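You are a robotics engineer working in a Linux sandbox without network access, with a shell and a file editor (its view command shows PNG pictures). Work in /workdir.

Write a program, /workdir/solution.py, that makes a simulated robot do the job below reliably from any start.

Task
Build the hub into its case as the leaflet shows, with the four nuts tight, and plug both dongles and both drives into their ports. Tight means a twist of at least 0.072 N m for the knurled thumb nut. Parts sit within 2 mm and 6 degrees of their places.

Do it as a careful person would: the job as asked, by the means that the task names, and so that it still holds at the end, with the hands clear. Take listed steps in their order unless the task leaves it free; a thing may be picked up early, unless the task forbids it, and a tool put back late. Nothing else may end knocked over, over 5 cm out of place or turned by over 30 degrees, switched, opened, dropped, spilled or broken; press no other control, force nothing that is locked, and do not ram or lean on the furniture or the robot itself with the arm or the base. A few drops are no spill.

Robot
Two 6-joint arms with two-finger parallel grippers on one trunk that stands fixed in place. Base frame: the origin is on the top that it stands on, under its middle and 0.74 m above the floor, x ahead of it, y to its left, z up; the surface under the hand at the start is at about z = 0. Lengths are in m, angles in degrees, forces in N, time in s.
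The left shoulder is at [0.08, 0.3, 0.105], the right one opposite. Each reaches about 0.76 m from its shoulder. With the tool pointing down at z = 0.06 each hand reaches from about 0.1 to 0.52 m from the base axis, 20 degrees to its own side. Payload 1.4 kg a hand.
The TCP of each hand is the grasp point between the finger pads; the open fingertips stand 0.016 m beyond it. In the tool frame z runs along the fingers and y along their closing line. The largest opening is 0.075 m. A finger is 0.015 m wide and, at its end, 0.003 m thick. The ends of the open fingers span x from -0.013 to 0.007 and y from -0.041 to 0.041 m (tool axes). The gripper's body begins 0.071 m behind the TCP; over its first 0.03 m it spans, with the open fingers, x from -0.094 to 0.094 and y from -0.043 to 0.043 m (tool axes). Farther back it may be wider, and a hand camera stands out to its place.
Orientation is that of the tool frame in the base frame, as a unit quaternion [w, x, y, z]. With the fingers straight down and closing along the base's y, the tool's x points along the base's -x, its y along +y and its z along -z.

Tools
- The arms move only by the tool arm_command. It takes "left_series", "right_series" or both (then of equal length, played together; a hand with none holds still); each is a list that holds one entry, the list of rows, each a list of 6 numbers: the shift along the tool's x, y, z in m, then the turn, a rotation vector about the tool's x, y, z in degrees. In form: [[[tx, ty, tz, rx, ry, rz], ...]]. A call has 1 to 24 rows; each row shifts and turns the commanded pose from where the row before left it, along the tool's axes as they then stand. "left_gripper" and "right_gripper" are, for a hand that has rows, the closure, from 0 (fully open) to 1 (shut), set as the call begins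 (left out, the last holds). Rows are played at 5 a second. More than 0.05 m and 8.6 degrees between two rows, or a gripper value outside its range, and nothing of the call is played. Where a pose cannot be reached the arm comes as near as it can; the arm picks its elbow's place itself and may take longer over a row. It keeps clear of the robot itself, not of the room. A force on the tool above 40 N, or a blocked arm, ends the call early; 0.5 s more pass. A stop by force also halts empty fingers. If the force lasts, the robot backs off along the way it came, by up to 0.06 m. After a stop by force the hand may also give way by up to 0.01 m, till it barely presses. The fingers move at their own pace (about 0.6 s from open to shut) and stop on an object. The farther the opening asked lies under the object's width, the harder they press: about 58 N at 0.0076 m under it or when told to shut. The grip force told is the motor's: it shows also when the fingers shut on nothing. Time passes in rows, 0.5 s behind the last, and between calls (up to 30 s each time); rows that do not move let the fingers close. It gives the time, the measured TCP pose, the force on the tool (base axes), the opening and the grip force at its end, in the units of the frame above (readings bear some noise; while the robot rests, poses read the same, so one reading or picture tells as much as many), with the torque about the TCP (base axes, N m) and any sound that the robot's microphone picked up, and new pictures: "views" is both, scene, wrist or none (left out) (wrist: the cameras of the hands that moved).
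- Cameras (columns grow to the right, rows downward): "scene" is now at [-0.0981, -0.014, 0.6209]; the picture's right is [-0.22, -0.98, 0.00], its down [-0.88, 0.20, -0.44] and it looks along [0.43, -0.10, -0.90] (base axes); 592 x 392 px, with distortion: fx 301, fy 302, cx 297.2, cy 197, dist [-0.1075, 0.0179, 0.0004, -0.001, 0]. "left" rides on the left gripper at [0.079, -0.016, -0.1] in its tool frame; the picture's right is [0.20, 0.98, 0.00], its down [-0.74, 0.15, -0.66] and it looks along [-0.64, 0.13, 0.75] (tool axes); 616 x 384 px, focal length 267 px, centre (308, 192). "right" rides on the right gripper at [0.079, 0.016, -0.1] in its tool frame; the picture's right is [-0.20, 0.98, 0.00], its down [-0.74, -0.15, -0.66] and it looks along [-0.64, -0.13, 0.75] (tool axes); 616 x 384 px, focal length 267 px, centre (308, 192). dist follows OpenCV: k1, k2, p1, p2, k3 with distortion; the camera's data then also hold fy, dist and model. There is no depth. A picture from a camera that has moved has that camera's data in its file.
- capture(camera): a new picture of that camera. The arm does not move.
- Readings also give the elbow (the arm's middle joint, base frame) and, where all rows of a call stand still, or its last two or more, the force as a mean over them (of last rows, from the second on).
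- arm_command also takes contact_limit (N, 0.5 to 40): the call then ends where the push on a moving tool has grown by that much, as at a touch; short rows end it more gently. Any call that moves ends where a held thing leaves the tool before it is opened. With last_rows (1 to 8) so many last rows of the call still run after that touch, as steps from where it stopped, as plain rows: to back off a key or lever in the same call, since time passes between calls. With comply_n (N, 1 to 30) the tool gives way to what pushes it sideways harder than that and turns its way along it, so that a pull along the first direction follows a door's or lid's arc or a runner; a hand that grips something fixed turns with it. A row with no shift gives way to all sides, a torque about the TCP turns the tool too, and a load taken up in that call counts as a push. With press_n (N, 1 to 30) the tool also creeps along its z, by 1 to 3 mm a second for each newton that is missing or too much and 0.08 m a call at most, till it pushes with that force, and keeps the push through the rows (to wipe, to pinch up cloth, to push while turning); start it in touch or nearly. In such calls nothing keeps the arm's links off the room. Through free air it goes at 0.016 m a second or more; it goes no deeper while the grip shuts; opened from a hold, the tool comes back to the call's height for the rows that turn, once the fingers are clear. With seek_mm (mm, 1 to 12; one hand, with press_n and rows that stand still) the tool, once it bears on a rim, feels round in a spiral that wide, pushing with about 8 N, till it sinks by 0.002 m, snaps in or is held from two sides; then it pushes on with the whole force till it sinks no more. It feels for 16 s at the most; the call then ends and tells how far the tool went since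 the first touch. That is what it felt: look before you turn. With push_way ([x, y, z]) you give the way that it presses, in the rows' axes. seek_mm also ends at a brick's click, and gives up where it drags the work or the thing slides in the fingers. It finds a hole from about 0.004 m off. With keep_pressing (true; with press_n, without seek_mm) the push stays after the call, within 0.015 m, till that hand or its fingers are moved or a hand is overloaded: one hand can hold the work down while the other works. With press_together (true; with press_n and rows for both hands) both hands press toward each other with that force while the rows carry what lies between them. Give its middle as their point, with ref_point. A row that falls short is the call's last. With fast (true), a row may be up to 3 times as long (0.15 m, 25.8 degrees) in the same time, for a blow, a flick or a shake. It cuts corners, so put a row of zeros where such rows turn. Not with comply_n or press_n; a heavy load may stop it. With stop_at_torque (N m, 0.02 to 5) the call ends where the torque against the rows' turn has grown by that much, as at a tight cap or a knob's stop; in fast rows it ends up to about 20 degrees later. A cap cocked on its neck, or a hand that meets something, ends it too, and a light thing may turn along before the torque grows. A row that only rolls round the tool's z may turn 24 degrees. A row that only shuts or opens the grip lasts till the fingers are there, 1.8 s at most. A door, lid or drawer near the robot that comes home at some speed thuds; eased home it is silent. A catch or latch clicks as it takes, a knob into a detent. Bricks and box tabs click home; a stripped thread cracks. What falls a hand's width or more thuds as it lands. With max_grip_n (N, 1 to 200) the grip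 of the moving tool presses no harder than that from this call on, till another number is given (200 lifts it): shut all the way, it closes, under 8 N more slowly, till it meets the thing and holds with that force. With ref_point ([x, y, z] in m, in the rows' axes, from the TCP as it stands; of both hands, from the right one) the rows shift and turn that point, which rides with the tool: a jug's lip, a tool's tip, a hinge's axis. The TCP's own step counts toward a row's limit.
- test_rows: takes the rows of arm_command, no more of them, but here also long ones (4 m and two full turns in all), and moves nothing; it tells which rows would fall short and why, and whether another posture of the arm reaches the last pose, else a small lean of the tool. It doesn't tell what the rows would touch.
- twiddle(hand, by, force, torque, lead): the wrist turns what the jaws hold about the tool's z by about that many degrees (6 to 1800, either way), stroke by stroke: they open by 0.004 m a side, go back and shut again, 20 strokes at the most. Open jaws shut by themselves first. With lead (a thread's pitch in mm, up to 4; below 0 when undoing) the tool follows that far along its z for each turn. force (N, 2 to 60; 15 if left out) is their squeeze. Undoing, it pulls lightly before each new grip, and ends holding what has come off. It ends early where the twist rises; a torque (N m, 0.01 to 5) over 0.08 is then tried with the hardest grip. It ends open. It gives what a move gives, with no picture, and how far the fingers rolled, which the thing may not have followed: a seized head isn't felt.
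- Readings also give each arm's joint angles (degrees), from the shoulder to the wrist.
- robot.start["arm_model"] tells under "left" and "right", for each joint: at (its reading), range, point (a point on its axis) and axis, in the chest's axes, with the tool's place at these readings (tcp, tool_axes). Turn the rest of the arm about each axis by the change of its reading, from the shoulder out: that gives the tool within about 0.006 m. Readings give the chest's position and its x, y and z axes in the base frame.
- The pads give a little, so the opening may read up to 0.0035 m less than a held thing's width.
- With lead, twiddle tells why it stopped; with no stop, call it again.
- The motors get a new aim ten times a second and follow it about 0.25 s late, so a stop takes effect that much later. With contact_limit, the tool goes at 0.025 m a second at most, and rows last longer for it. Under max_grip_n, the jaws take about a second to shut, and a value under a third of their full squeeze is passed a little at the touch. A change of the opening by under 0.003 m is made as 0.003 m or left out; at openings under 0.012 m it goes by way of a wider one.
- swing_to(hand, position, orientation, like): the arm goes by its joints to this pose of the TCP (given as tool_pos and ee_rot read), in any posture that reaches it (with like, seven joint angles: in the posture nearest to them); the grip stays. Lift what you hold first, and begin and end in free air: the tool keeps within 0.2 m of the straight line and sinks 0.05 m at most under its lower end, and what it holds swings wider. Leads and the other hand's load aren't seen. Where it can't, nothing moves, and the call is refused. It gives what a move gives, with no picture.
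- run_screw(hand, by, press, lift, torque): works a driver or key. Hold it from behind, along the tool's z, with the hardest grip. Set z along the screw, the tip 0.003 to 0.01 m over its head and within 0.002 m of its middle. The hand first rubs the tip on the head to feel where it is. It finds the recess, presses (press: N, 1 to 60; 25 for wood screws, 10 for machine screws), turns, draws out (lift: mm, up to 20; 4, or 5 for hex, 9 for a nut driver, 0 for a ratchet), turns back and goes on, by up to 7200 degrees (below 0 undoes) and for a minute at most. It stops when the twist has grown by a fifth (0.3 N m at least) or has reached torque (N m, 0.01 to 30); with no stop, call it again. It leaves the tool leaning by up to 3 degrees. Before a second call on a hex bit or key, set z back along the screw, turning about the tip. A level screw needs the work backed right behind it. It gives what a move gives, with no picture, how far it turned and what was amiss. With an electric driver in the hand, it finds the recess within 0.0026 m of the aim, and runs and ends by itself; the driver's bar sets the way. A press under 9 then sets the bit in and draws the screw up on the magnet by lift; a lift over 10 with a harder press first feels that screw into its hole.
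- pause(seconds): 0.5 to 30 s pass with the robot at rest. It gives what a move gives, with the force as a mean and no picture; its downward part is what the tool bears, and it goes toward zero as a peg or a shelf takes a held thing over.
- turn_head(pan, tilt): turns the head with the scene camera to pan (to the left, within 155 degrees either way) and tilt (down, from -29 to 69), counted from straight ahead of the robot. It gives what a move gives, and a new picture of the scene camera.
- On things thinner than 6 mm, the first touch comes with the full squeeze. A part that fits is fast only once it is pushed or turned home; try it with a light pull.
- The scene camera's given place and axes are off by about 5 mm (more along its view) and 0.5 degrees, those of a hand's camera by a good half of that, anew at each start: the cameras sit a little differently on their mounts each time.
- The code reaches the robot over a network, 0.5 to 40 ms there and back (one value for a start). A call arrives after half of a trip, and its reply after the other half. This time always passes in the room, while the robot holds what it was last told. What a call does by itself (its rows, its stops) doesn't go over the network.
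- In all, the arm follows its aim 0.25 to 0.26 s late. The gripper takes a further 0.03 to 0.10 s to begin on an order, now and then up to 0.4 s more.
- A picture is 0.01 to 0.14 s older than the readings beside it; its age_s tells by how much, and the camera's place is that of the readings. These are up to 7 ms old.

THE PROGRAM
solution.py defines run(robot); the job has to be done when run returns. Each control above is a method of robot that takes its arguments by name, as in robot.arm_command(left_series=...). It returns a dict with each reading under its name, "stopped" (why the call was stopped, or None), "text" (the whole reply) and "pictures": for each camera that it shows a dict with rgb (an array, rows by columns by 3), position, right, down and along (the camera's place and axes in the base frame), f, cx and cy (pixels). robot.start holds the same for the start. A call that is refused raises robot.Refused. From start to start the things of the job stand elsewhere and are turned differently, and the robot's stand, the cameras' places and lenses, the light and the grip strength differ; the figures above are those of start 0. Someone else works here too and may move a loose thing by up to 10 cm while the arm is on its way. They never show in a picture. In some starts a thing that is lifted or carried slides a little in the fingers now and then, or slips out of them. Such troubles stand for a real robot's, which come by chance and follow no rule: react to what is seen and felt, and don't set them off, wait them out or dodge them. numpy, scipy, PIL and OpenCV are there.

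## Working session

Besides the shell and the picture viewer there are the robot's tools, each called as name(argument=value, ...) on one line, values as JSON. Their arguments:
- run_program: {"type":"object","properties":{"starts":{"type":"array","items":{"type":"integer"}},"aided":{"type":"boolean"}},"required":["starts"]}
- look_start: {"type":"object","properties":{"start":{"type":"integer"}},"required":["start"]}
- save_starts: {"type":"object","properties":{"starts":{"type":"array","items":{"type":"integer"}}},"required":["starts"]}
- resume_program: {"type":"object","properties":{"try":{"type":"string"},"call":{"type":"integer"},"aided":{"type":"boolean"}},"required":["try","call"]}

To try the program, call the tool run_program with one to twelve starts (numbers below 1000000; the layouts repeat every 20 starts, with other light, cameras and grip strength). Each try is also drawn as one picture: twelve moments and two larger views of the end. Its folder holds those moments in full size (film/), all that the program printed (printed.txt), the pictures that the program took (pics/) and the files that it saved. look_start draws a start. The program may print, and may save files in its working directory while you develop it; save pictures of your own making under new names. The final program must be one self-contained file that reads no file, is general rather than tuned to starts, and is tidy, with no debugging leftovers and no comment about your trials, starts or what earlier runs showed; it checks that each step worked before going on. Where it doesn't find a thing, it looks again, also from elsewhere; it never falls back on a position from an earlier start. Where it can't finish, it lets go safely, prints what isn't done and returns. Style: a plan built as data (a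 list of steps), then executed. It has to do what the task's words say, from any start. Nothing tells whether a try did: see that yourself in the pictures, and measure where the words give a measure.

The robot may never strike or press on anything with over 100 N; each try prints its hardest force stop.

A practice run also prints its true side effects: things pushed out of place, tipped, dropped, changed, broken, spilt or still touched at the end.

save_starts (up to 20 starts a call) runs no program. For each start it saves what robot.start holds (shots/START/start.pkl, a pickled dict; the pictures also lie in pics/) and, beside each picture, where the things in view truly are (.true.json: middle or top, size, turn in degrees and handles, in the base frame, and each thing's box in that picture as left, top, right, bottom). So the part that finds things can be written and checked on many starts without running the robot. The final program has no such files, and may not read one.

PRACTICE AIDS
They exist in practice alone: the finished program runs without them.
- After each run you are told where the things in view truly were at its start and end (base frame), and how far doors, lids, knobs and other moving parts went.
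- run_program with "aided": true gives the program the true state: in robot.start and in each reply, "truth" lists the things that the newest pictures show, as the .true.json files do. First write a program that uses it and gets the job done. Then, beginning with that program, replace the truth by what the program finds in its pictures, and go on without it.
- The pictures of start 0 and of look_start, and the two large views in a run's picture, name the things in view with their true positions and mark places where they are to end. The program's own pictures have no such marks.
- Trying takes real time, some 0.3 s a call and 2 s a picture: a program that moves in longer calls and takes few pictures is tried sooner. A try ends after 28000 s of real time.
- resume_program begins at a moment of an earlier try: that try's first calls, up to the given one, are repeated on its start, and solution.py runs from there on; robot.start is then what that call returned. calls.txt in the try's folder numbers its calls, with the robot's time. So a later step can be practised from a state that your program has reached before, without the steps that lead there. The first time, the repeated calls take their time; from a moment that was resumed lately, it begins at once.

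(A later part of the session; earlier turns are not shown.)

```bash
cd /workdir && ls -la . src dev runs && wc -l src/* dev/*
```

```text
.:
total 44
drwxr-xr-x  8 agent agent 4096 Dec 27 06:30 .
drwxr-xr-x 22 root  root  4096 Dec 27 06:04 ..
drwxr-xr-x  2 agent agent 4096 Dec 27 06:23 dev
drwxr-xr-x  2 agent agent 4096 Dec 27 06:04 pics
drwxr-xr-x 10 agent agent 4096 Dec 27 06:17 runs
drwxr-xr-x 22 agent agent 4096 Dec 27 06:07 shots
-rw-r--r--  1 agent agent 5789 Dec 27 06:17 solution.py
drwxr-xr-x  2 agent agent 4096 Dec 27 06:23 src
drwxr-xr-x  3 agent agent 4096 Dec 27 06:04 start0

dev:
total 44
drwxr-xr-x 2 agent agent 4096 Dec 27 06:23 .
drwxr-xr-x 8 agent agent 4096 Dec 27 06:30 ..
-rw-r--r-- 1 agent agent 2510 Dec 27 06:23 armfit.py
-rw-r--r-- 1 agent agent 2939 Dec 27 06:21 ba.py
-rw-r--r-- 1 agent agent 3575 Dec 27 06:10 base.py
-rw-r--r-- 1 agent agent 2129 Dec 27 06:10 kin.py
-rw-r--r-- 1 agent agent 4210 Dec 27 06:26 kitfit.py
-rw-r--r-- 1 agent agent 1639 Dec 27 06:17 lib.py
-rw-r--r-- 1 agent agent  648 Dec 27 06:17 rec.py
-rw-r--r-- 1 agent agent  687 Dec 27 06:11 sheet.py

runs:
total 40
drwxr-xr-x 10 agent agent 4096 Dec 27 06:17 .
drwxr-xr-x  8 agent agent 4096 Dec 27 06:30 ..
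drwxr-xr-x  4 agent agent 4096 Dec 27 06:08 002_start0
drwxr-xr-x  4 agent agent 4096 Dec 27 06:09 003_start0
drwxr-xr-x  4 agent agent 4096 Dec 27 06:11 004_start0
drwxr-xr-x  4 agent agent 4096 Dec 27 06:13 005_start0
drwxr-xr-x  4 agent agent 4096 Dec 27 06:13 006_start0
drwxr-xr-x  4 agent agent 4096 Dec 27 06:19 007_start0
drwxr-xr-x  4 agent agent 4096 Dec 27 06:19 007_start12
drwxr-xr-x  4 agent agent 4096 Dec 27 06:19 007_start2

src:
total 28
drwxr-xr-x 2 agent agent  4096 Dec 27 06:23 .
drwxr-xr-x 8 agent agent  4096 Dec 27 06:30 ..
-rw-r--r-- 1 agent agent  1311 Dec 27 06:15 00_head.py
-rw-r--r-- 1 agent agent  2707 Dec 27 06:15 10_solids.py
-rw-r--r-- 1 agent agent 11108 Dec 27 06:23 30_view.py
   60 src/00_head.py
   61 src/10_solids.py
  196 src/30_view.py
   39 dev/armfit.py
   43 dev/ba.py
   72 dev/base.py
   44 dev/kin.py
   39 dev/kitfit.py
   26 dev/lib.py
   15 dev/rec.py
   12 dev/sheet.py
  607 total
```

```bash
cd /workdir && cat src/00_head.py src/10_solids.py src/30_view.py
```

```text
import itertools

import cv2
import numpy as np
from scipy.spatial import ConvexHull
from scipy.spatial.transform import Rotation

# All lengths are in mm and all angles in degrees, except in the calls to the robot.

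# ---------------------------------------------------------------- poses


def frame(rot=None, pos=(0, 0, 0)):
    pose = np.eye(4)
    if rot is not None:
        pose[:3, :3] = rot
    pose[:3, 3] = pos
    return pose


def turn(vector):
    return Rotation.from_rotvec(np.array(vector, float), degrees=True).as_matrix()


def turn_of(rot):
    return Rotation.from_matrix(rot[:3, :3]).as_rotvec(degrees=True)


def shift(x=0.0, y=0.0, z=0.0):
    return frame(None, (x, y, z))


def spin(x=0.0, y=0.0, z=0.0):
    return frame(turn((x, y, z)))


def inv(pose):
    return frame(pose[:3, :3].T, -pose[:3, :3].T @ pose[:3, 3])


def apply(pose, points):
    return np.asarray(points, float) @ pose[:3, :3].T + pose[:3, 3]


def twist(change):
    """The pose for three shifts and a rotation vector."""
    return frame(turn(change[3:]), change[:3])


def twist_of(pose):
    return np.r_[pose[:3, 3], turn_of(pose)]


def yaw_of(pose):
    return np.degrees(np.arctan2(pose[1, 0], pose[0, 0]))


def unit(vector):
    return vector / (np.linalg.norm(vector, axis=-1, keepdims=True) + 1e-12)


# ---------------------------------------------------------------- shapes


class Solid:
    """A convex piece of one colour. A piece that is not `sharp` only hides others and takes up room."""

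    def __init__(self, points, colour, top=None, sharp=True):
        points = np.asarray(points, float)
        hull = ConvexHull(points)
        planes, face = np.unique(np.round(hull.equations, 6) + 0.0, axis=0, return_inverse=True)
        self.points, self.planes, self.sharp = points[hull.vertices], planes, sharp
        self.colours = np.tile(np.array(colour, float), (len(planes), 1))
        if top is not None:
            self.colours[planes[:, 2] > 0.99] = top
        edges = [(*np.delete(hull.simplices[i], k), face[i], face[j])
                 for i, beside in enumerate(hull.neighbors) for k, j in enumerate(beside) if face[i] < face[j]]
        edges = np.array(edges)
        self.ends, self.sides = points[edges[:, :2]], edges[:, 2:]
        self.painted = np.any(self.colours[self.sides[:, 0]] != self.colours[self.sides[:, 1]], axis=1)

    def cast(self, origin, rays):
        """Depth at which each ray enters (inf for a miss), and the colour there."""
        height = self.planes[:, :3] @ origin + self.planes[:, 3]
        slope = rays @ self.planes[:, :3].T
        slope[slope == 0] = 1e-12
        depth = -height / slope
        enter = np.where(slope < 0, depth, -np.inf)
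        face, near = enter.argmax(1), enter.max(1)
        far = np.where(slope > 0, depth, np.inf).min(1)
        return np.where((near < far) & (near > 0), near, np.inf), self.colours[face]

    def distance(self, points):
        """A lower bound on the distance of points from the piece (below zero inside)."""
        return (points @ self.planes[:, :3].T + self.planes[:, 3]).max(1)


def prism(outline, bottom, height, colour, **style):
    return Solid([(x, y, z) for x, y in outline for z in (bottom, height)], colour, **style)


def box(xs, ys, zs, colour, **style):
    return Solid(list(itertools.product(xs, ys, zs)), colour, **style)


def ring(radius, x=0.0, y=0.0, count=24):
    angles = np.arange(count) * 2 * np.pi / count
    return np.c_[x + radius * np.cos(angles), y + radius * np.sin(angles)]


def rounded(half_x, half_y, radius, x=0.0, y=0.0):
    corners = itertools.product((radius - half_x, half_x - radius), (radius - half_y, half_y - radius))
    return np.vstack([ring(radius, x + dx, y + dy, 16) for dx, dy in corners])


class Body:
    """Solids that move together, with their pose in the world or, if `held`, in the tool frame."""

    def __init__(self, kind, solids, pose, held=False):
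        self.kind, self.solids, self.pose, self.held = kind, solids, pose, held


# ---------------------------------------------------------------- pictures


def tone(rgb):
    """Log brightness and two log colour ratios: their differences do not depend on the light."""
    logs = np.log(np.asarray(rgb, np.float32) + 12)
    return np.stack([logs.mean(-1), logs[..., 0] - logs[..., 1], logs[..., 2] - logs[..., 1]], -1)


GAMMA = 2.0
TONE_TRUST = 1 / np.array([0.3, 0.12, 0.12]) ** 2


class Outline:
    """Points on the visible edges of bodies, each with the change of tone expected across it."""

    def __init__(self, owner, points, along, contrast, side):
        self.owner, self.points, self.along, self.contrast, self.side = owner, points, along, contrast, side

    def pick(self, keep):
        return Outline(*(field[keep] for field in (self.owner, self.points, self.along, self.contrast, self.side)))


class View:
    """One picture, with the camera's pose in the world and (for a hand camera) on its tool."""

    def __init__(self, picture, pose=None, mount=None):
        self.rgb = np.asarray(picture['rgb'], np.float32)
        self.size = np.array(self.rgb.shape[1::-1])
        self.focal = np.array([picture['f'], picture.get('fy', picture['f'])])
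        self.centre = np.array([picture['cx'], picture['cy']]) - 0.5
        if np.any(picture.get('dist', 0)):
            lens = np.array([[self.focal[0], 0, self.centre[0]], [0, self.focal[1], self.centre[1]], [0, 0, 1]])
            self.rgb = cv2.undistort(self.rgb, lens, np.array(picture['dist'], float))
        axes = Rotation.from_matrix(np.c_[picture['right'], picture['down'], picture['along']]).as_matrix()
        self.given = frame(axes, 1000 * np.array(picture['position']))
        self.pose = self.given if pose is None else pose
        self.mount = mount

    def relative(self, body):
        return inv(self.mount if body.held else self.pose) @ body.pose

    def pixels(self, points):
        return points[..., :2] / np.maximum(points[..., 2:], 1e-3) * self.focal + self.centre

    def rays(self, pixels):
        return np.concatenate([(pixels - self.centre) / self.focal, np.ones(pixels.shape[:-1] + (1,))], -1)

    def inside(self, pixels, margin=0):
        return np.all((pixels >= margin) & (pixels <= self.size - 1 - margin), axis=-1)

    def sample(self, pixels, image=None):
        pixels = pixels.astype(np.float32)
        image = self.rgb if image is None else image
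        return cv2.remap(image, pixels[..., 0], pixels[..., 1], cv2.INTER_LINEAR, borderMode=cv2.BORDER_REPLICATE)

    def cast(self, bodies, pixels):
        """Depth, colour and index of the body that the model shows at each pixel."""
        depth, colour, owner = np.full(len(pixels), np.inf), np.zeros((len(pixels), 3)), np.full(len(pixels), -1)
        rays, (u, v) = self.rays(pixels), pixels.T.copy()
        for index, body in enumerate(bodies):
            pose = self.relative(body)
            origin = inv(pose)[:3, 3]
            for solid in body.solids:
                corners = apply(pose, solid.points)
                if corners[:, 2].max() < 1:
                    continue
                near = np.arange(len(pixels))
                if corners[:, 2].min() > 1:
                    spots = self.pixels(corners)
                    (left, top), (right, bottom) = spots.min(0), spots.max(0)
                    near = np.flatnonzero((u >= left) & (u <= right) & (v >= top) & (v <= bottom))
                if len(near):
                    found, paint = solid.cast(origin, rays[near] @ pose[:3, :3])
                    nearer = found < depth[near]
                    near = near[nearer]
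                    depth[near], colour[near], owner[near] = found[nearer], paint[nearer], index
        return depth, colour, owner

    def outline(self, bodies, wanted, spacing=3.0, gap=2.0):
        """The edges of the `wanted` bodies that should show clearly, given all `bodies`."""
        parts = []
        for index, body in enumerate(bodies):
            if body not in wanted:
                continue
            pose = self.relative(body)
            origin = inv(pose)[:3, 3]
            ends = []
            for solid in body.solids:
                if solid.sharp:
                    front = (solid.planes[:, :3] @ origin + solid.planes[:, 3] > 0)[solid.sides]
                    ends.append(solid.ends[(front[:, 0] != front[:, 1]) | (front.all(1) & solid.painted)])
            if not ends:
                continue
            ends = np.concatenate(ends)
            along = ends[:, 1] - ends[:, 0]
            cuts = np.ceil(np.linalg.norm(along, axis=1) / 12).astype(int)
            edge = np.repeat(np.arange(len(ends)), cuts)
            along = along[edge] / cuts[edge, None]
            first = ends[edge, 0] + along * (np.arange(len(edge)) - (np.cumsum(cuts) - cuts)[edge])[:, None]
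            a, b = apply(pose, first), apply(pose, first + along)
            length = np.linalg.norm(self.pixels(a) - self.pixels(b), axis=1)
            length *= (np.minimum(a[:, 2], b[:, 2]) > 15) & self.inside(self.pixels((a + b) / 2), -40)
            total = np.cumsum(length)
            marks = np.arange(spacing / 2, total[-1], spacing)
            edge = np.searchsorted(total, marks)
            points = first[edge] + along[edge] * (1 - (total[edge] - marks) / length[edge])[:, None]
            parts.append((np.full(len(edge), index), points, unit(along[edge])))
        if not parts:
            parts = [(np.zeros(0, int), np.zeros((0, 3)), np.zeros((0, 3)))]
        owner, points, along = (np.concatenate(field) for field in zip(*parts))
        line = Outline(owner, points, along, np.zeros((len(owner), 3)), np.ones(len(owner)))
        spots, normals, placed = self.place(bodies, line)
        offsets = np.array([-gap, -0.3, 0.3, gap])
        probes = spots[:, None] + offsets[:, None] * normals[:, None]
        depth, colour, _ = self.cast(bodies, probes.reshape(-1, 2))
        depth, colour = depth.reshape(-1, 4) - placed[:, 2:], colour.reshape(-1, 4, 3)
        line.contrast = tone(colour[:, 2]) - tone(colour[:, 1])
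        line.side = np.where(np.abs(depth[:, 1]) < np.abs(depth[:, 2]), 1.0, -1.0)
        seen = (depth[:, 1:3].min(1) > -1.5) & (np.abs(depth[:, 1:3]).min(1) < 2.5) & np.isfinite(depth).all(1)
        clean = np.all((colour[:, 0] == colour[:, 1]) & (colour[:, 2] == colour[:, 3]), axis=1)
        return line.pick(seen & clean & (line.contrast ** 2 @ TONE_TRUST > 2) & self.inside(spots, 3))

    def place(self, bodies, line):
        """Where the outline's points fall in the picture, the normals there, and the points in camera axes."""
        poses = np.array([self.relative(body) for body in bodies])[line.owner]
        points = np.einsum('nij,nj->ni', poses[:, :3, :3], line.points) + poses[:, :3, 3]
        spots = self.pixels(points)
        tangent = unit(self.pixels(points + 0.1 * np.einsum('nij,nj->ni', poses[:, :3, :3], line.along)) - spots)
        return spots, tangent[:, ::-1] * (1, -1), points

    def edges(self, spots, normals, contrast, reach):
        """How far along each normal the expected edge lies, and how clear it is (0 to 1)."""
        if not len(spots):
            return np.zeros(0), np.zeros(0)
        steps = np.arange(-reach - 3, reach + 3.01, 0.5)
        probes = spots[:, None] + steps[:, None] * normals[:, None]
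        aside = (normals[:, ::-1] * (0.7, -0.7))[:, None]
        profile = (self.sample(probes - aside) + self.sample(probes + aside)) / 2
        tones = tone(profile)
        change = tones[:, 8:-4] - tones[:, 4:-8]
        match = np.einsum('nsk,nk->ns', change, contrast * TONE_TRUST) / (contrast ** 2 @ TONE_TRUST)[:, None]
        peak = np.zeros(match.shape, bool)
        peak[:, 1:-1] = (match[:, 1:-1] >= match[:, :-2]) & (match[:, 1:-1] > match[:, 2:])
        merit = np.clip(match, 0, 0.6) * peak * np.exp(-0.5 * (steps[6:-6] / reach) ** 2)
        best, rows = merit.argmax(1), np.arange(len(spots))
        window = np.maximum(profile[rows[:, None], best[:, None] + np.arange(2, 11)], 0) ** GAMMA
        slope = np.einsum('nsk,nk->ns', np.diff(window, axis=1), window[:, -2] - window[:, 1])
        slope = np.maximum(slope - 0.2 * slope.max(1, keepdims=True), 0) + 1e-9
        offset = steps[best + 6] + slope @ np.arange(-1.75, 2, 0.5) / slope.sum(1)
        clear = np.clip(match[rows, best] * peak[rows, best] / 0.3 - 0.4, 0, 1)
        return offset, clear * self.inside(spots + offset[:, None] * normals, 2)

    def agreement(self, spots, normals, contrast):
        """How well the picture shows the expected edges at spots (trials by points), from 0 to 1 for each."""
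        tones = tone(cv2.GaussianBlur(self.rgb, (0, 0), 1.0))
        change = self.sample(spots + 2 * normals, tones) - self.sample(spots - 2 * normals, tones)
        match = (change * contrast * TONE_TRUST).sum(-1) / (contrast ** 2 @ TONE_TRUST)
        return np.clip(match / 0.6, -0.3, 1) * self.inside(spots, 2)


class Fit:
    """Finds the numbers for which `put` lays the wanted bodies' outlines on the edges in the views.

    `spread` is what is known of the numbers beforehand: their deviations about zero, or their covariance.
    """

    def __init__(self, views, bodies, wanted, put, spread, first=None, reaches=(5, 3, 2, 1.5), spacing=3.0, gap=2.0):
        spread = np.asarray(spread, float)
        prior = np.linalg.inv(spread) if spread.ndim == 2 else np.diag(spread ** -2)
        values = np.zeros(len(prior)) if first is None else np.array(first, float)
        for reach in reaches:
            put(values)
            lines = [view.outline(bodies, wanted, spacing, gap) for view in views]
            placed = [view.place(bodies, line)[:2] for view, line in zip(views, lines)]
            found = [view.edges(*place, line.contrast, reach) for view, line, place in zip(views, lines, placed)]
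            spots, normals = (np.concatenate(field) for field in zip(*placed))
            offset, clear = (np.concatenate(field) for field in zip(*found))
            slopes = np.zeros((len(spots), len(values)))
            for k, nudge in enumerate(0.01 * np.eye(len(values))):
                put(values + nudge)
                moved = np.concatenate([view.place(bodies, line)[0] for view, line in zip(views, lines)])
                slopes[:, k] = ((moved - spots) * normals).sum(1) / 0.01
            step = np.zeros(len(values))
            for scale in np.geomspace(reach, max(reach / 4, 0.45), 6):
                weight = clear / (1 + ((offset - slopes @ step) / scale) ** 2) ** 2 / 0.5 ** 2 * spacing / 3
                information = (slopes.T * weight) @ slopes + prior
                step = np.linalg.solve(information, (slopes.T * weight) @ offset - prior @ values)
            values = values + step
        put(values)
        self.values, self.covariance, self.lines = values, np.linalg.inv(information), lines
        self.left_over, self.clear = offset - slopes @ step, clear
        self.good = (np.abs(self.left_over) < 0.8) & (clear > 0.3)
        self.count, self.share = int(self.good.sum()), self.good.sum() / max(len(self.good), 1)
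```

```bash
cd /workdir && cat dev/kitfit.py dev/armfit.py dev/kin.py dev/base.py dev/lib.py dev/rec.py dev/ba.py dev/sheet.py
```

```text
exec(open('/workdir/dev/lib.py').read())
from base import Kin,qR
Rm=Rotation.from_matrix(np.c_[[0.2030,0.9792,0],[-0.7387,0.1528,-0.6564],[-0.6427,0.1335,0.7544]]).as_matrix()
MO={'left':frame(Rm,[78.9,-16.5,-100.5]),'right':frame(np.diag([1,-1,1])@Rm@np.diag([-1,1,1]),[78.9,16.5,-100.5])}
GREEN,WOOD,TABLE,WHITE,BLACK,PCB,STEEL,RED,BLUE,BRASS,DARK,GLASS=(88,128,100),(140,105,65),(165,155,138),(165,165,158),(44,44,48),(185,125,25),(160,160,160),(165,42,36),(30,60,140),(145,105,28),(48,48,46),(78,112,132)
FV=np.array([[6.3, -0.43, 13.36], [6.65, 2.22, 13.81], [-4.0, -0.4, 13.41], [-4.0, 2.0, 13.5], [6.63, -0.43, -0.53], [6.92, 6.98, -13.51], [-26.58, 0.3, -11.47], [-23.48, 2.64, -9.67], [-16.29, -0.39, -0.08], [3.4, 2.43, -49.74], [7.11, 22.11, -49.96], [-61.37, 2.56, -50.52], [-62.0, 10.0, -50.0]])
def fingers(w,V=FV):
    return [Body('f',[Solid((V*(1,s,1))[:9],DARK),Solid((V*(1,s,1))[[4,5,6,7,9,10,11,12]],DARK),box((-60,9),(-12*s,28*s),(-80,-46),DARK,sharp=False)],shift(y=s*w/2),True) for s in (-1,1)]
D0=dict(bx=150,by=220,nx=35,ny=35,nz=26,fz=29,fi=31.3,fl=18,fm=18,ch=31,cz=30,cr=3,px=23,py=23,pr=1.5,pz=58,pt=60,ptr=0.5,pegr=3,pegz=15,pegx=-75,
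 hh=27,hr=2.5,hz0=24,hz=25.6,ux=11,uw=6.5,uy0=13,uy1=27,uz=31.3,hpx=15,hpy=15,kh=29,kr=3,kz0=24,kz=27,kpx=17,kpy=15,
 dw=8,dz0=19,dz=26,d0=38,d1=82,gw=7.5,g0=62,g1=82,cw=6,c1=94,cz0=20.25,cz1=24.75,dpw=5,dp0=40,dp1=80,gp0=64,sr=4,s0=15,s1=23,dr=1.5)
def kit(d,B):
    d=type('D',(),d); T=shift(B[0],B[1]); S=(-1,1); out=[]
    out.append(Body('table',[box((-2000,2000),(-2000,2000),(-9,0),TABLE,sharp=False)],np.eye(4)))
    out.append(Body('board',[box((-d.bx,d.bx),(-d.by,d.by),(9.95,10),GREEN),Solid([(a*(147.5+e),b*(217.5+e),z) for a in S for b in S for e,z in ((0,9.95),(2.5,7),(2.5,0))],WOOD,sharp=False)],T))
    n=[box((-d.nx,d.nx),(-d.ny,d.ny),(10,d.nz),WHITE)]
    for a in S:
        for b in S: n+=[box((a*d.fl,a*d.nx),(b*d.fi,b*d.ny),(d.nz,d.fz),WHITE),box((a*d.fi,a*d.nx),(b*d.fm,b*(d.fi-0.3)),(d.nz,d.fz),WHITE)]
    out.append(Body('nest',n,T@shift(-10)))
    out.append(Body('case',[prism(rounded(d.ch,d.ch,d.cr),26,d.cz,BLACK)],T@shift(-10)))
    out.append(Body('posts',[Solid(np.r_[np.c_[ring(d.pr,a*d.px,b*d.py,16),np.full(16,d.cz)],np.c_[ring(d.pr,a*d.px,b*d.py,16),np.full(16,d.pz)],np.c_[ring(d.ptr,a*d.px,b*d.py,16),np.full(16,d.pt)]],(130,135,130)) for a in S for b in S],T@shift(-10)))
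    out.append(Body('pegs',[prism(ring(d.pegr,x,y),10,d.pegz,WHITE) for x in (-115,d.pegx) for y in (-141,-105,105,141)],T))
    out.append(Body('short',[prism(ring(d.sr,-115,y),d.s0,d.s1,RED) for y in (-141,-105,105,141)],T))
    out.append(Body('hub',[prism(rounded(d.hh,d.hh,d.hr),d.hz0,d.hz,PCB)]+[box((a*d.ux-d.uw,a*d.ux+d.uw),(b*d.uy0,b*d.uy1),(d.hz,d.uz),PCB,top=STEEL) for a in S for b in S]+[box((-27,-18),(-4,4),(d.hz,d.hz+4),PCB,top=STEEL,sharp=False)],T@shift(0,135)))
    out.append(Body('stands',[box((-d.hpx,d.hpx),(135-d.hpy,135+d.hpy),(10,d.hz0),WHITE),box((-d.kpx,d.kpx),(-135-d.kpy,-135+d.kpy),(10,d.kz0),WHITE)]+[box((x0,d.dp1),(s*y-d.dpw,s*y+d.dpw),(10,d.dz0),WHITE) for s in S for x0,y in ((d.dp0,155),(d.gp0,110))],T))
    out.append(Body('cover',[prism(rounded(d.kh,d.kh,d.kr),d.kz0,d.kz,GLASS)],T@shift(0,-135)))
    for s in S:
        con=box((d.d1,d.c1),(-d.cw,d.cw),(d.cz1-0.2,d.cz1),STEEL)
        def body(x0,x1,w,col): return Solid([p for z,i in ((d.dz0,1),(d.dz0+0.3*d.dr,0.3),(d.dz0+d.dr,0),(d.dz-d.dr,0),(d.dz-0.3*d.dr,0.3),(d.dz,1)) for p in np.c_[rounded((x1-x0)/2-i*d.dr,w-i*d.dr,d.dr*(1.2-i),(x0+x1)/2),np.full(64,z)]],col)
        out.append(Body('drive',[body(d.d0,d.d1,d.dw,BLUE if s>0 else RED),con],T@shift(0,s*155)))
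        out.append(Body('dongle',[body(d.g0,d.g1,d.gw,BLACK),con],T@shift(0,s*110)))
    return out
def views_of(run):
    log,_=load('/workdir/runs/'+run); out=[]; last=log[0][2]
    B=1000*np.array([t for t in last['truth'] if t['name']=='case kit board'][0]['centre'])
    for name,a,r in log[1:]:
        if 'left_tool_pos' in r: last=r
        if name=='capture': out.append(dict(run=run,side=a['camera'],pic=r['pictures'][a['camera']],w=1000*last[a['camera']+'_grip_width'],q=np.array(last[a['camera']+'_joint angles']),B=B,r=last,start=log[0][2]))
    return out
exec(open('/workdir/dev/kitfit.py').read())
np.set_printoptions(precision=2, suppress=True, linewidth=200)
allv,D=pickle.load(open('/tmp/allv3_2.0.pkl','rb'))
def chain(K,q):
    R=np.eye(3); t=np.zeros(3); A=[];P=[];Rs=[]
    for i in range(6):
        A.append(R@K.ax[i]); P.append(1000*(R@K.pt[i]+t))
        Ri=Rotation.from_rotvec(K.ax[i]*np.radians(q[i]-K.at[i])).as_matrix()
        t=t+R@(K.pt[i]-Ri@K.pt[i]); R=R@Ri; Rs.append(R)
    return np.array(A),np.array(P),1000*(R@K.tcp+t),Rs
sets={}
for d in allv:
    K=Kin(d['start'],d['side']); q=d['q'][K.IDX]; A,P,tcp,Rs=chain(K,q)
    read=frame(qR(d['r'][d['side']+'_ee_rot']),1000*np.array(d['r'][d['side']+'_tool_pos']))
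    d['given']=View(dict(d['pic'],rgb=np.zeros((2,2,3)))).given
    d.update(A=A,P=P,tcp=tcp,read=read,q6=q,Rs=Rs,K=K); sets.setdefault((d['run'],d['side']),[]).append(d)
for key,S in sets.items():
    rel=[inv(d['read'])@d['given'] for d in S]; m=frame(Rotation.from_matrix([r[:3,:3] for r in rel]).mean().as_matrix(),np.mean([r[:3,3] for r in rel],0))
    for d in S: d['read2']=d['given']@inv(m); d['true']=d['pose']@inv(d['mount'])
def model(d,x,feats):
    T=d['read2']; dq=feats(d)@x[12:]
    for j in range(5,-1,-1):
        R=turn(d['A'][j]*dq[j]); T=frame(R,d['P'][j]-R@d['P'][j])@T
    return shift(*d['P'][0])@twist(x[:6])@shift(*-d['P'][0])@T@twist(x[6:12])
def solve(S,feats,sig,sb=(.3,.3,.3,.01,.01,.01),st=(.5,.5,.7,.15,.15,.15)):
    from scipy.optimize import least_squares
    sig=np.r_[sb,st,sig]
    def err(x): return np.array([twist_of(inv(model(d,x,feats))@d['true']) for d in S])
    r=least_squares(lambda x:np.r_[(err(x)/(.3,.3,.3,.12,.12,.12)).ravel(),x/sig],np.zeros(len(sig)),loss='soft_l1')
    return r.x,err(r.x)
def grav(d):
    M=[(1,(d['P'][1]+d['P'][2])/2,1.5),(2,(d['P'][2]+d['P'][3])/2,1.0),(3,(d['P'][3]+d['P'][4])/2,0.47),(4,d['P'][5],0.4),(5,apply(d['read'],(10,0,-95)),0.75)]
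    return np.array([sum(np.cross(p-d['P'][j],(0,0,-9.81*m))@d['A'][j] for k,p,m in M if k>=j) for j in range(6)])/1000
if __name__=='__main__':
  for key,S in sets.items():
    print(key)
    x,e=solve(S,lambda d:np.eye(6),[5]*6); print(' off ',x[12:],'| mad',1.48*np.median(np.abs(e),0))
    x,e=solve(S,lambda d:np.c_[np.eye(6),np.diag(grav(d))[:,1:5]],[5]*6+[1]*4); print(' grav',x[12:],'| mad',1.48*np.median(np.abs(e),0),x[:12])
    x,e=solve(S,lambda d:np.c_[np.eye(6),np.diag(grav(d))[:,1:5],np.diag(d['q6']-d['K'].at)/100],[5]*6+[1]*4+[2]*6); print(' gain',x[12:],'| mad',1.48*np.median(np.abs(e),0))
import numpy as np, pickle
from scipy.spatial.transform import Rotation as Rot
np.set_printoptions(precision=4, suppress=True, linewidth=200)
class Kin:
    IDX=[0,1,3,4,5,6]
    def __init__(s,start,side):
        m=start['arm_model'][side]; c=np.array(start['chest position'])
        s.at=np.array(m['at'])[s.IDX]; s.rng=np.array(m['range'])[s.IDX]
        s.pt=np.array(m['point'])[s.IDX]+c; s.ax=np.array(m['axis'])[s.IDX]
        s.ax/=np.linalg.norm(s.ax,axis=1)[:,None]
        s.tcp=np.array(m['tcp'])+c; s.R0=np.array(m['tool_axes']).T
    def fk(s,q):
        R=np.eye(3); t=np.zeros(3); A=[];P=[]
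        for i in range(6):
            A.append(R@s.ax[i]); P.append(R@s.pt[i]+t)
            Ri=Rot.from_rotvec(s.ax[i]*np.radians(q[i]-s.at[i])).as_matrix()
            t=t+R@(s.pt[i]-Ri@s.pt[i]); R=R@Ri
        p=R@s.tcp+t; A=np.array(A);P=np.array(P)
        return p,R@s.R0,np.vstack([np.cross(A,p-P).T,A.T])
    def ik(s,p,R,q=None):
        q=s.at.copy() if q is None else np.array(q,float)
        for it in range(60):
            pp,RR,J=s.fk(q)
            e=np.r_[p-pp,Rot.from_matrix(R@RR.T).as_rotvec()]
            if np.abs(e).max()<1e-5: return q,True
            dq=np.linalg.solve(J.T@J+1e-6*np.eye(6),J.T@e)
            q=q+np.degrees(dq*min(1,0.4/np.abs(dq).max()))
        return q,False
    def margin(s,q): return np.minimum(q-s.rng[:,0],s.rng[:,1]-q)
if __name__=='__main__':
    st=pickle.load(open('shots/0/start.pkl','rb'))
    DOWN = np.diag([-1.0, 1.0, -1.0])
    K=Kin(st,'left')
    for q in ([14.8, 32.0, 50.4, 86.3, 92.5, 6.2],[62.0, 13.9, 114.5, 61.5, 87.9, 66.2]): print(K.fk(np.array(q))[0])
    for tilt in (-45,-30,-15,0,15,30,45,70,90):
        print('tilt',tilt)
        for r in (0.12,0.16,0.2,0.25,0.3,0.35,0.4,0.45,0.5,0.55,0.6):
            zs=[]
            R=Rot.from_euler('y',-tilt,degrees=True).as_matrix()@DOWN
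            for z in np.arange(0.0,0.35,0.01):
                q,ok=K.ik(np.array([0.06+r,0.3,z]),R)
                if ok and K.margin(q).min()>2: zs.append(z)
            print(f' r{r}:',f'{min(zs):.2f}-{max(zs):.2f}' if zs else '-',end='')
        print()
import numpy as np, cv2, pickle, json
from scipy.spatial.transform import Rotation as Rot
np.set_printoptions(precision=4, suppress=True, linewidth=200)
DOWN = np.diag([-1.0, 1.0, -1.0])
def qR(q): return Rot.from_quat([q[1], q[2], q[3], q[0]]).as_matrix()
def rz(a): return Rot.from_euler('z', a, degrees=True).as_matrix()
def ry(a): return Rot.from_euler('y', a, degrees=True).as_matrix()
def rx(a): return Rot.from_euler('x', a, degrees=True).as_matrix()
class Kin:
    IDX=[0,1,3,4,5,6]
    def __init__(s,start,side):
        m=start['arm_model'][side]; c=np.array(start['chest position'])
        s.at=np.array(m['at'])[s.IDX]; s.rng=np.array(m['range'])[s.IDX]
        s.pt=np.array(m['point'])[s.IDX]+c; s.ax=np.array(m['axis'])[s.IDX]
        s.ax/=np.linalg.norm(s.ax,axis=1)[:,None]
        s.tcp=np.array(m['tcp'])+c; s.R0=np.array(m['tool_axes']).T
    def fk(s,q):
        R=np.eye(3); t=np.zeros(3); A=[];P=[]
        for i in range(6):
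            A.append(R@s.ax[i]); P.append(R@s.pt[i]+t)
            Ri=Rot.from_rotvec(s.ax[i]*np.radians(q[i]-s.at[i])).as_matrix()
            t=t+R@(s.pt[i]-Ri@s.pt[i]); R=R@Ri
        p=R@s.tcp+t; A=np.array(A);P=np.array(P)
        return p,R@s.R0,np.vstack([np.cross(A,p-P).T,A.T])
    def ik(s,p,R,q=None):
        q=s.at.copy() if q is None else np.array(q,float)
        for it in range(60):
            pp,RR,J=s.fk(q)
            e=np.r_[p-pp,Rot.from_matrix(R@RR.T).as_rotvec()]
            if np.abs(e).max()<1e-5: return q,True
            dq=np.linalg.solve(J.T@J+1e-6*np.eye(6),J.T@e)
            q=q+np.degrees(dq*min(1,0.4/np.abs(dq).max()))
        return q,False
    def margin(s,q): return np.minimum(q-s.rng[:,0],s.rng[:,1]-q)
class Arm:
    def __init__(s, robot, side):
        s.robot, s.side = robot, side
        s.take(robot.start); s.K = Kin(robot.start, side)
        s.cp, s.cR = s.p.copy(), s.R.copy()
    def take(s, r):
        s.r = r
        s.p = np.array(r[s.side + '_tool_pos']); s.R = qR(r[s.side + '_ee_rot'])
        s.F = np.array(r[s.side + '_wrist_force']); s.w = r[s.side + '_grip_width']
        s.q = np.array(r[s.side + '_joint angles'])
    def rows(s, p, R, step=0.03, ang=7.0):
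        p = np.array(p, float)
        rv = Rot.from_matrix(s.cR.T @ R).as_rotvec(degrees=True)
        n = int(max(1, np.ceil(np.linalg.norm(p - s.cp) / step), np.ceil(np.linalg.norm(rv) / ang)))
        out = []; Rc = s.cR.copy()
        for i in range(n):
            out.append(list(Rc.T @ (p - s.cp) / n) + list(rv / n))
            Rc = Rc @ Rot.from_rotvec(rv / n, degrees=True).as_matrix()
        return [[float(v) for v in r] for r in out]
    def move(s, p, R=None, grip=None, step=0.03, still=0, **kw):
        R = s.cR if R is None else R
        q, ok = s.K.ik(np.array(p), R, s.q[Kin.IDX])
        if not ok or s.K.margin(q).min() < 2: print('UNREACHABLE', p, q); return s.r
        rows = s.rows(p, R, step) + [[0.0] * 6] * still
        while rows:
            a = {s.side + '_series': [rows[:24]]}
            if grip is not None: a[s.side + '_gripper'] = grip
            rows = rows[24:]
            s.take(s.robot.arm_command(**a, **kw))
            if s.r['stopped'] or 'out of reach' in s.r['text']: print('STOP', s.r['stopped'], [l for l in s.r['text'].split('\n') if 'reach' in l])
        s.cp, s.cR = np.array(p, float), R
        return s.r
    def err(s):
        return (s.p - s.cp) * 1000, Rot.from_matrix(s.R @ s.cR.T).as_rotvec(degrees=True)
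    def look(s):
        return s.robot.capture(camera=s.side)

def pose(yaw, tilt): return rz(yaw) @ ry(-tilt) @ DOWN
import glob, pickle, sys, json
sys.path.insert(0,'/workdir/dev')
for _f in sorted(glob.glob('/workdir/src/*.py')): exec(compile(open(_f).read(), _f, 'exec'))
from sheet import sheet
np.set_printoptions(precision=2, suppress=True, linewidth=200)
def overlay(view,bodies,wanted=None,scale=3,crop=None,reach=None,gap=0.4):
    line=view.outline(bodies,bodies if wanted is None else wanted,spacing=2.0,gap=gap)
    sp,n,_=view.place(bodies,line)
    im=cv2.resize(np.clip(view.rgb,0,255).astype(np.uint8),None,fx=scale,fy=scale,interpolation=cv2.INTER_CUBIC)
    for p in sp:
        x,y=np.round((p+0.5)*scale-0.5).astype(int); im[y:y+1+(scale>2),x:x+1+(scale>2)]=(255,0,255)
    if crop is not None: im=im[max(0,int(crop[1]*scale)):int(crop[3]*scale),max(0,int(crop[0]*scale)):int(crop[2]*scale)]
    return im
def zoom(view,point,half,scale,bodies=None,**k):
    c=np.round(view.pixels(apply(inv(view.pose),point))).astype(int)
    hx,hy=(half,half) if np.isscalar(half) else half
    return overlay(view,bodies if bodies else [Body('x',[],np.eye(4))],scale=scale,crop=(c[0]-hx,c[1]-hy,c[0]+hx,c[1]+hy),**k)
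def load(run):
    d=glob.glob(f'/workdir/runs/{run:03d}_*')[0] if isinstance(run,int) else run
    log,notes=pickle.load(open(d+'/rec.pkl','rb'))
    files={c:sorted(glob.glob(f'{d}/pics/*_{c}.png'),key=lambda f:int(f.split('/')[-1].split('_')[0])) for c in ('left','right','scene')}
    for c in files:
        have=[e[2]['pictures'][c] for e in log if c in e[2]['pictures']]
        for p,f in zip(have[::-1],files[c][::-1]): p['file']=f
    return log,notes
def pic(p): return dict(p,rgb=cv2.imread(p['file'])[:,:,::-1].copy())
import pickle as _pk
class Rec:
    """Development only: records every call."""
    def __init__(s, robot):
        s._r = robot; s.start = robot.start; s.Refused = robot.Refused
        s.log = [('start', {}, s._slim(robot.start))]; s.notes = []
    def _slim(s, r):
        d = dict(r); d['pictures'] = {k: {a: b for a, b in p.items() if a != 'rgb'} for k, p in r.get('pictures', {}).items()}
        return d
    def __getattr__(s, name):
        f = getattr(s._r, name)
        def g(**k):
            r = f(**k); s.log.append((name, k, s._slim(r))); return r
        return g
    def save(s): _pk.dump((s.log, s.notes), open('rec.pkl', 'wb'))
exec(open('/workdir/dev/kitfit.py').read())
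from scipy.spatial import cKDTree
def ba(allv,D,reaches,fixed=(),kit=kit):
    D=dict(D); keys=[k for k in D if k not in fixed]
    VW=[View(pic(d['pic']),d['pose'],d['mount']) for d in allv]
    for reach in reaches:
        W0=kit(D,(0,0)); disp=[[] for b in W0]; E=[np.concatenate([s.ends for s in b.solids]) for b in W0]
        for k in keys:
            W1=kit(dict(D,**{k:D[k]+0.002}),(0,0))
            for i,(b0,b1) in enumerate(zip(W0,W1)):
                disp[i].append(np.concatenate([(s1.points[cKDTree(s1.points).query(s0.ends)[1]]-s0.ends)/0.002 for s0,s1 in zip(b0.solids,b1.solids)]))
        disp=[np.array(x) for x in disp]; rec=[]; cache={}
        for d,v in zip(allv,VW):
            key=tuple(d['B']); 
            if key not in cache: cache[key]=kit(D,d['B'])
            W=cache[key]; bodies=W+fingers(d['w'])
            line=v.outline(bodies,W[1:],3.0,1.5); sp,n,pts=v.place(bodies,line); o,c=v.edges(sp,n,line.contrast,reach)
            dn=np.c_[n*v.focal/pts[:,2:],-(n*v.focal*pts[:,:2]).sum(1)/pts[:,2]**2]
            Jc=np.c_[-dn,-np.radians(np.cross(pts,dn))]; Jd=np.zeros((len(sp),len(keys)))
            for i in set(line.owner):
                m=line.owner==i; P=line.points[m]; a=E[i][:,0]; ab=E[i][:,1]-a
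                t=np.clip(((P[:,None]-a)*ab).sum(2)/(ab*ab).sum(1),0,1); e=np.linalg.norm(a+t[...,None]*ab-P[:,None],axis=2).argmin(1); t=t[np.arange(len(e)),e][:,None]
                dp=disp[i][:,e,0]*(1-t)+disp[i][:,e,1]*t
                Jd[m]=np.einsum('kni,ni->nk',dp@v.relative(W[i])[:3,:3].T,dn[m])
            c=c*np.where(line.owner==1,0.4,1)
            rec.append([Jc,Jd,o,c,np.zeros(6),line.owner])
        x=np.zeros(len(keys))
        for sc in np.geomspace(reach,max(reach/4,0.4),6):
            H=np.eye(len(keys))*1.0; g=np.zeros(len(keys)); tmp=[]
            for Jc,Jd,o,c,y,_ in rec:
                w=c/(1+((o-Jc@y-Jd@x)/sc)**2)**2; A=np.linalg.inv((Jc.T*w)@Jc+0.01*np.eye(6)); Bm=(Jc.T*w)@Jd; gc=(Jc.T*w)@o
                H+=(Jd.T*w)@Jd-Bm.T@A@Bm; g+=(Jd.T*w)@o-Bm.T@A@gc; tmp.append((A,Bm,gc))
            x=np.linalg.solve(H,g)
            for r,(A,Bm,gc) in zip(rec,tmp): r[4]=A@(gc-Bm@x)
        for k,dx in zip(keys,x): D[k]+=dx
        for d,v,r in zip(allv,VW,rec):
            v.pose=d['pose']=v.pose@twist(r[4]); res=r[2]-r[0]@r[4]-r[1]@x; d['share']=np.mean((np.abs(res)<0.8)&(r[3]>0.3)); r.append(res)
            w=r[3]/(1+(res/0.45)**2)**2; d['info']=(r[0].T*w)@r[0]/0.25
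        print(reach,'share',np.mean([d['share'] for d in allv]).round(3))
    own=np.concatenate([r[5] for r in rec]); res=np.concatenate([r[6] for r in rec]); c=np.concatenate([r[3] for r in rec])
    print({W0[i].kind+str(i):(round(float(np.mean((np.abs(res[own==i])<0.8)&(c[own==i]>0.3))),2),round(float(np.median(np.abs(res[(own==i)&(c>0.3)]))),2)) for i in set(own)})
    print({k:round(float(v),2) for k,v in D.items()})
    return D
import sys,pickle,numpy as np,cv2
def sheet(ims,cols,out,scale=1.0,rot=True,labels=None):
    T=[]
    for i,im in enumerate(ims):
        im=np.ascontiguousarray(im[::-1,::-1] if rot else im)
        if scale!=1: im=cv2.resize(im,None,fx=scale,fy=scale,interpolation=cv2.INTER_CUBIC if scale>1 else cv2.INTER_AREA)
        if labels is not None: cv2.putText(im,str(labels[i]),(3,14),0,0.45,(255,0,255),1)
        T.append(im)
    h=max(t.shape[0] for t in T); w=max(t.shape[1] for t in T)
    W=np.zeros((h*((len(T)+cols-1)//cols),w*cols,3),np.uint8)
    for i,t in enumerate(T): W[(i//cols)*h:(i//cols)*h+t.shape[0],(i%cols)*w:(i%cols)*w+t.shape[1]]=t
    cv2.imwrite(out,W[:,:,::-1])
```

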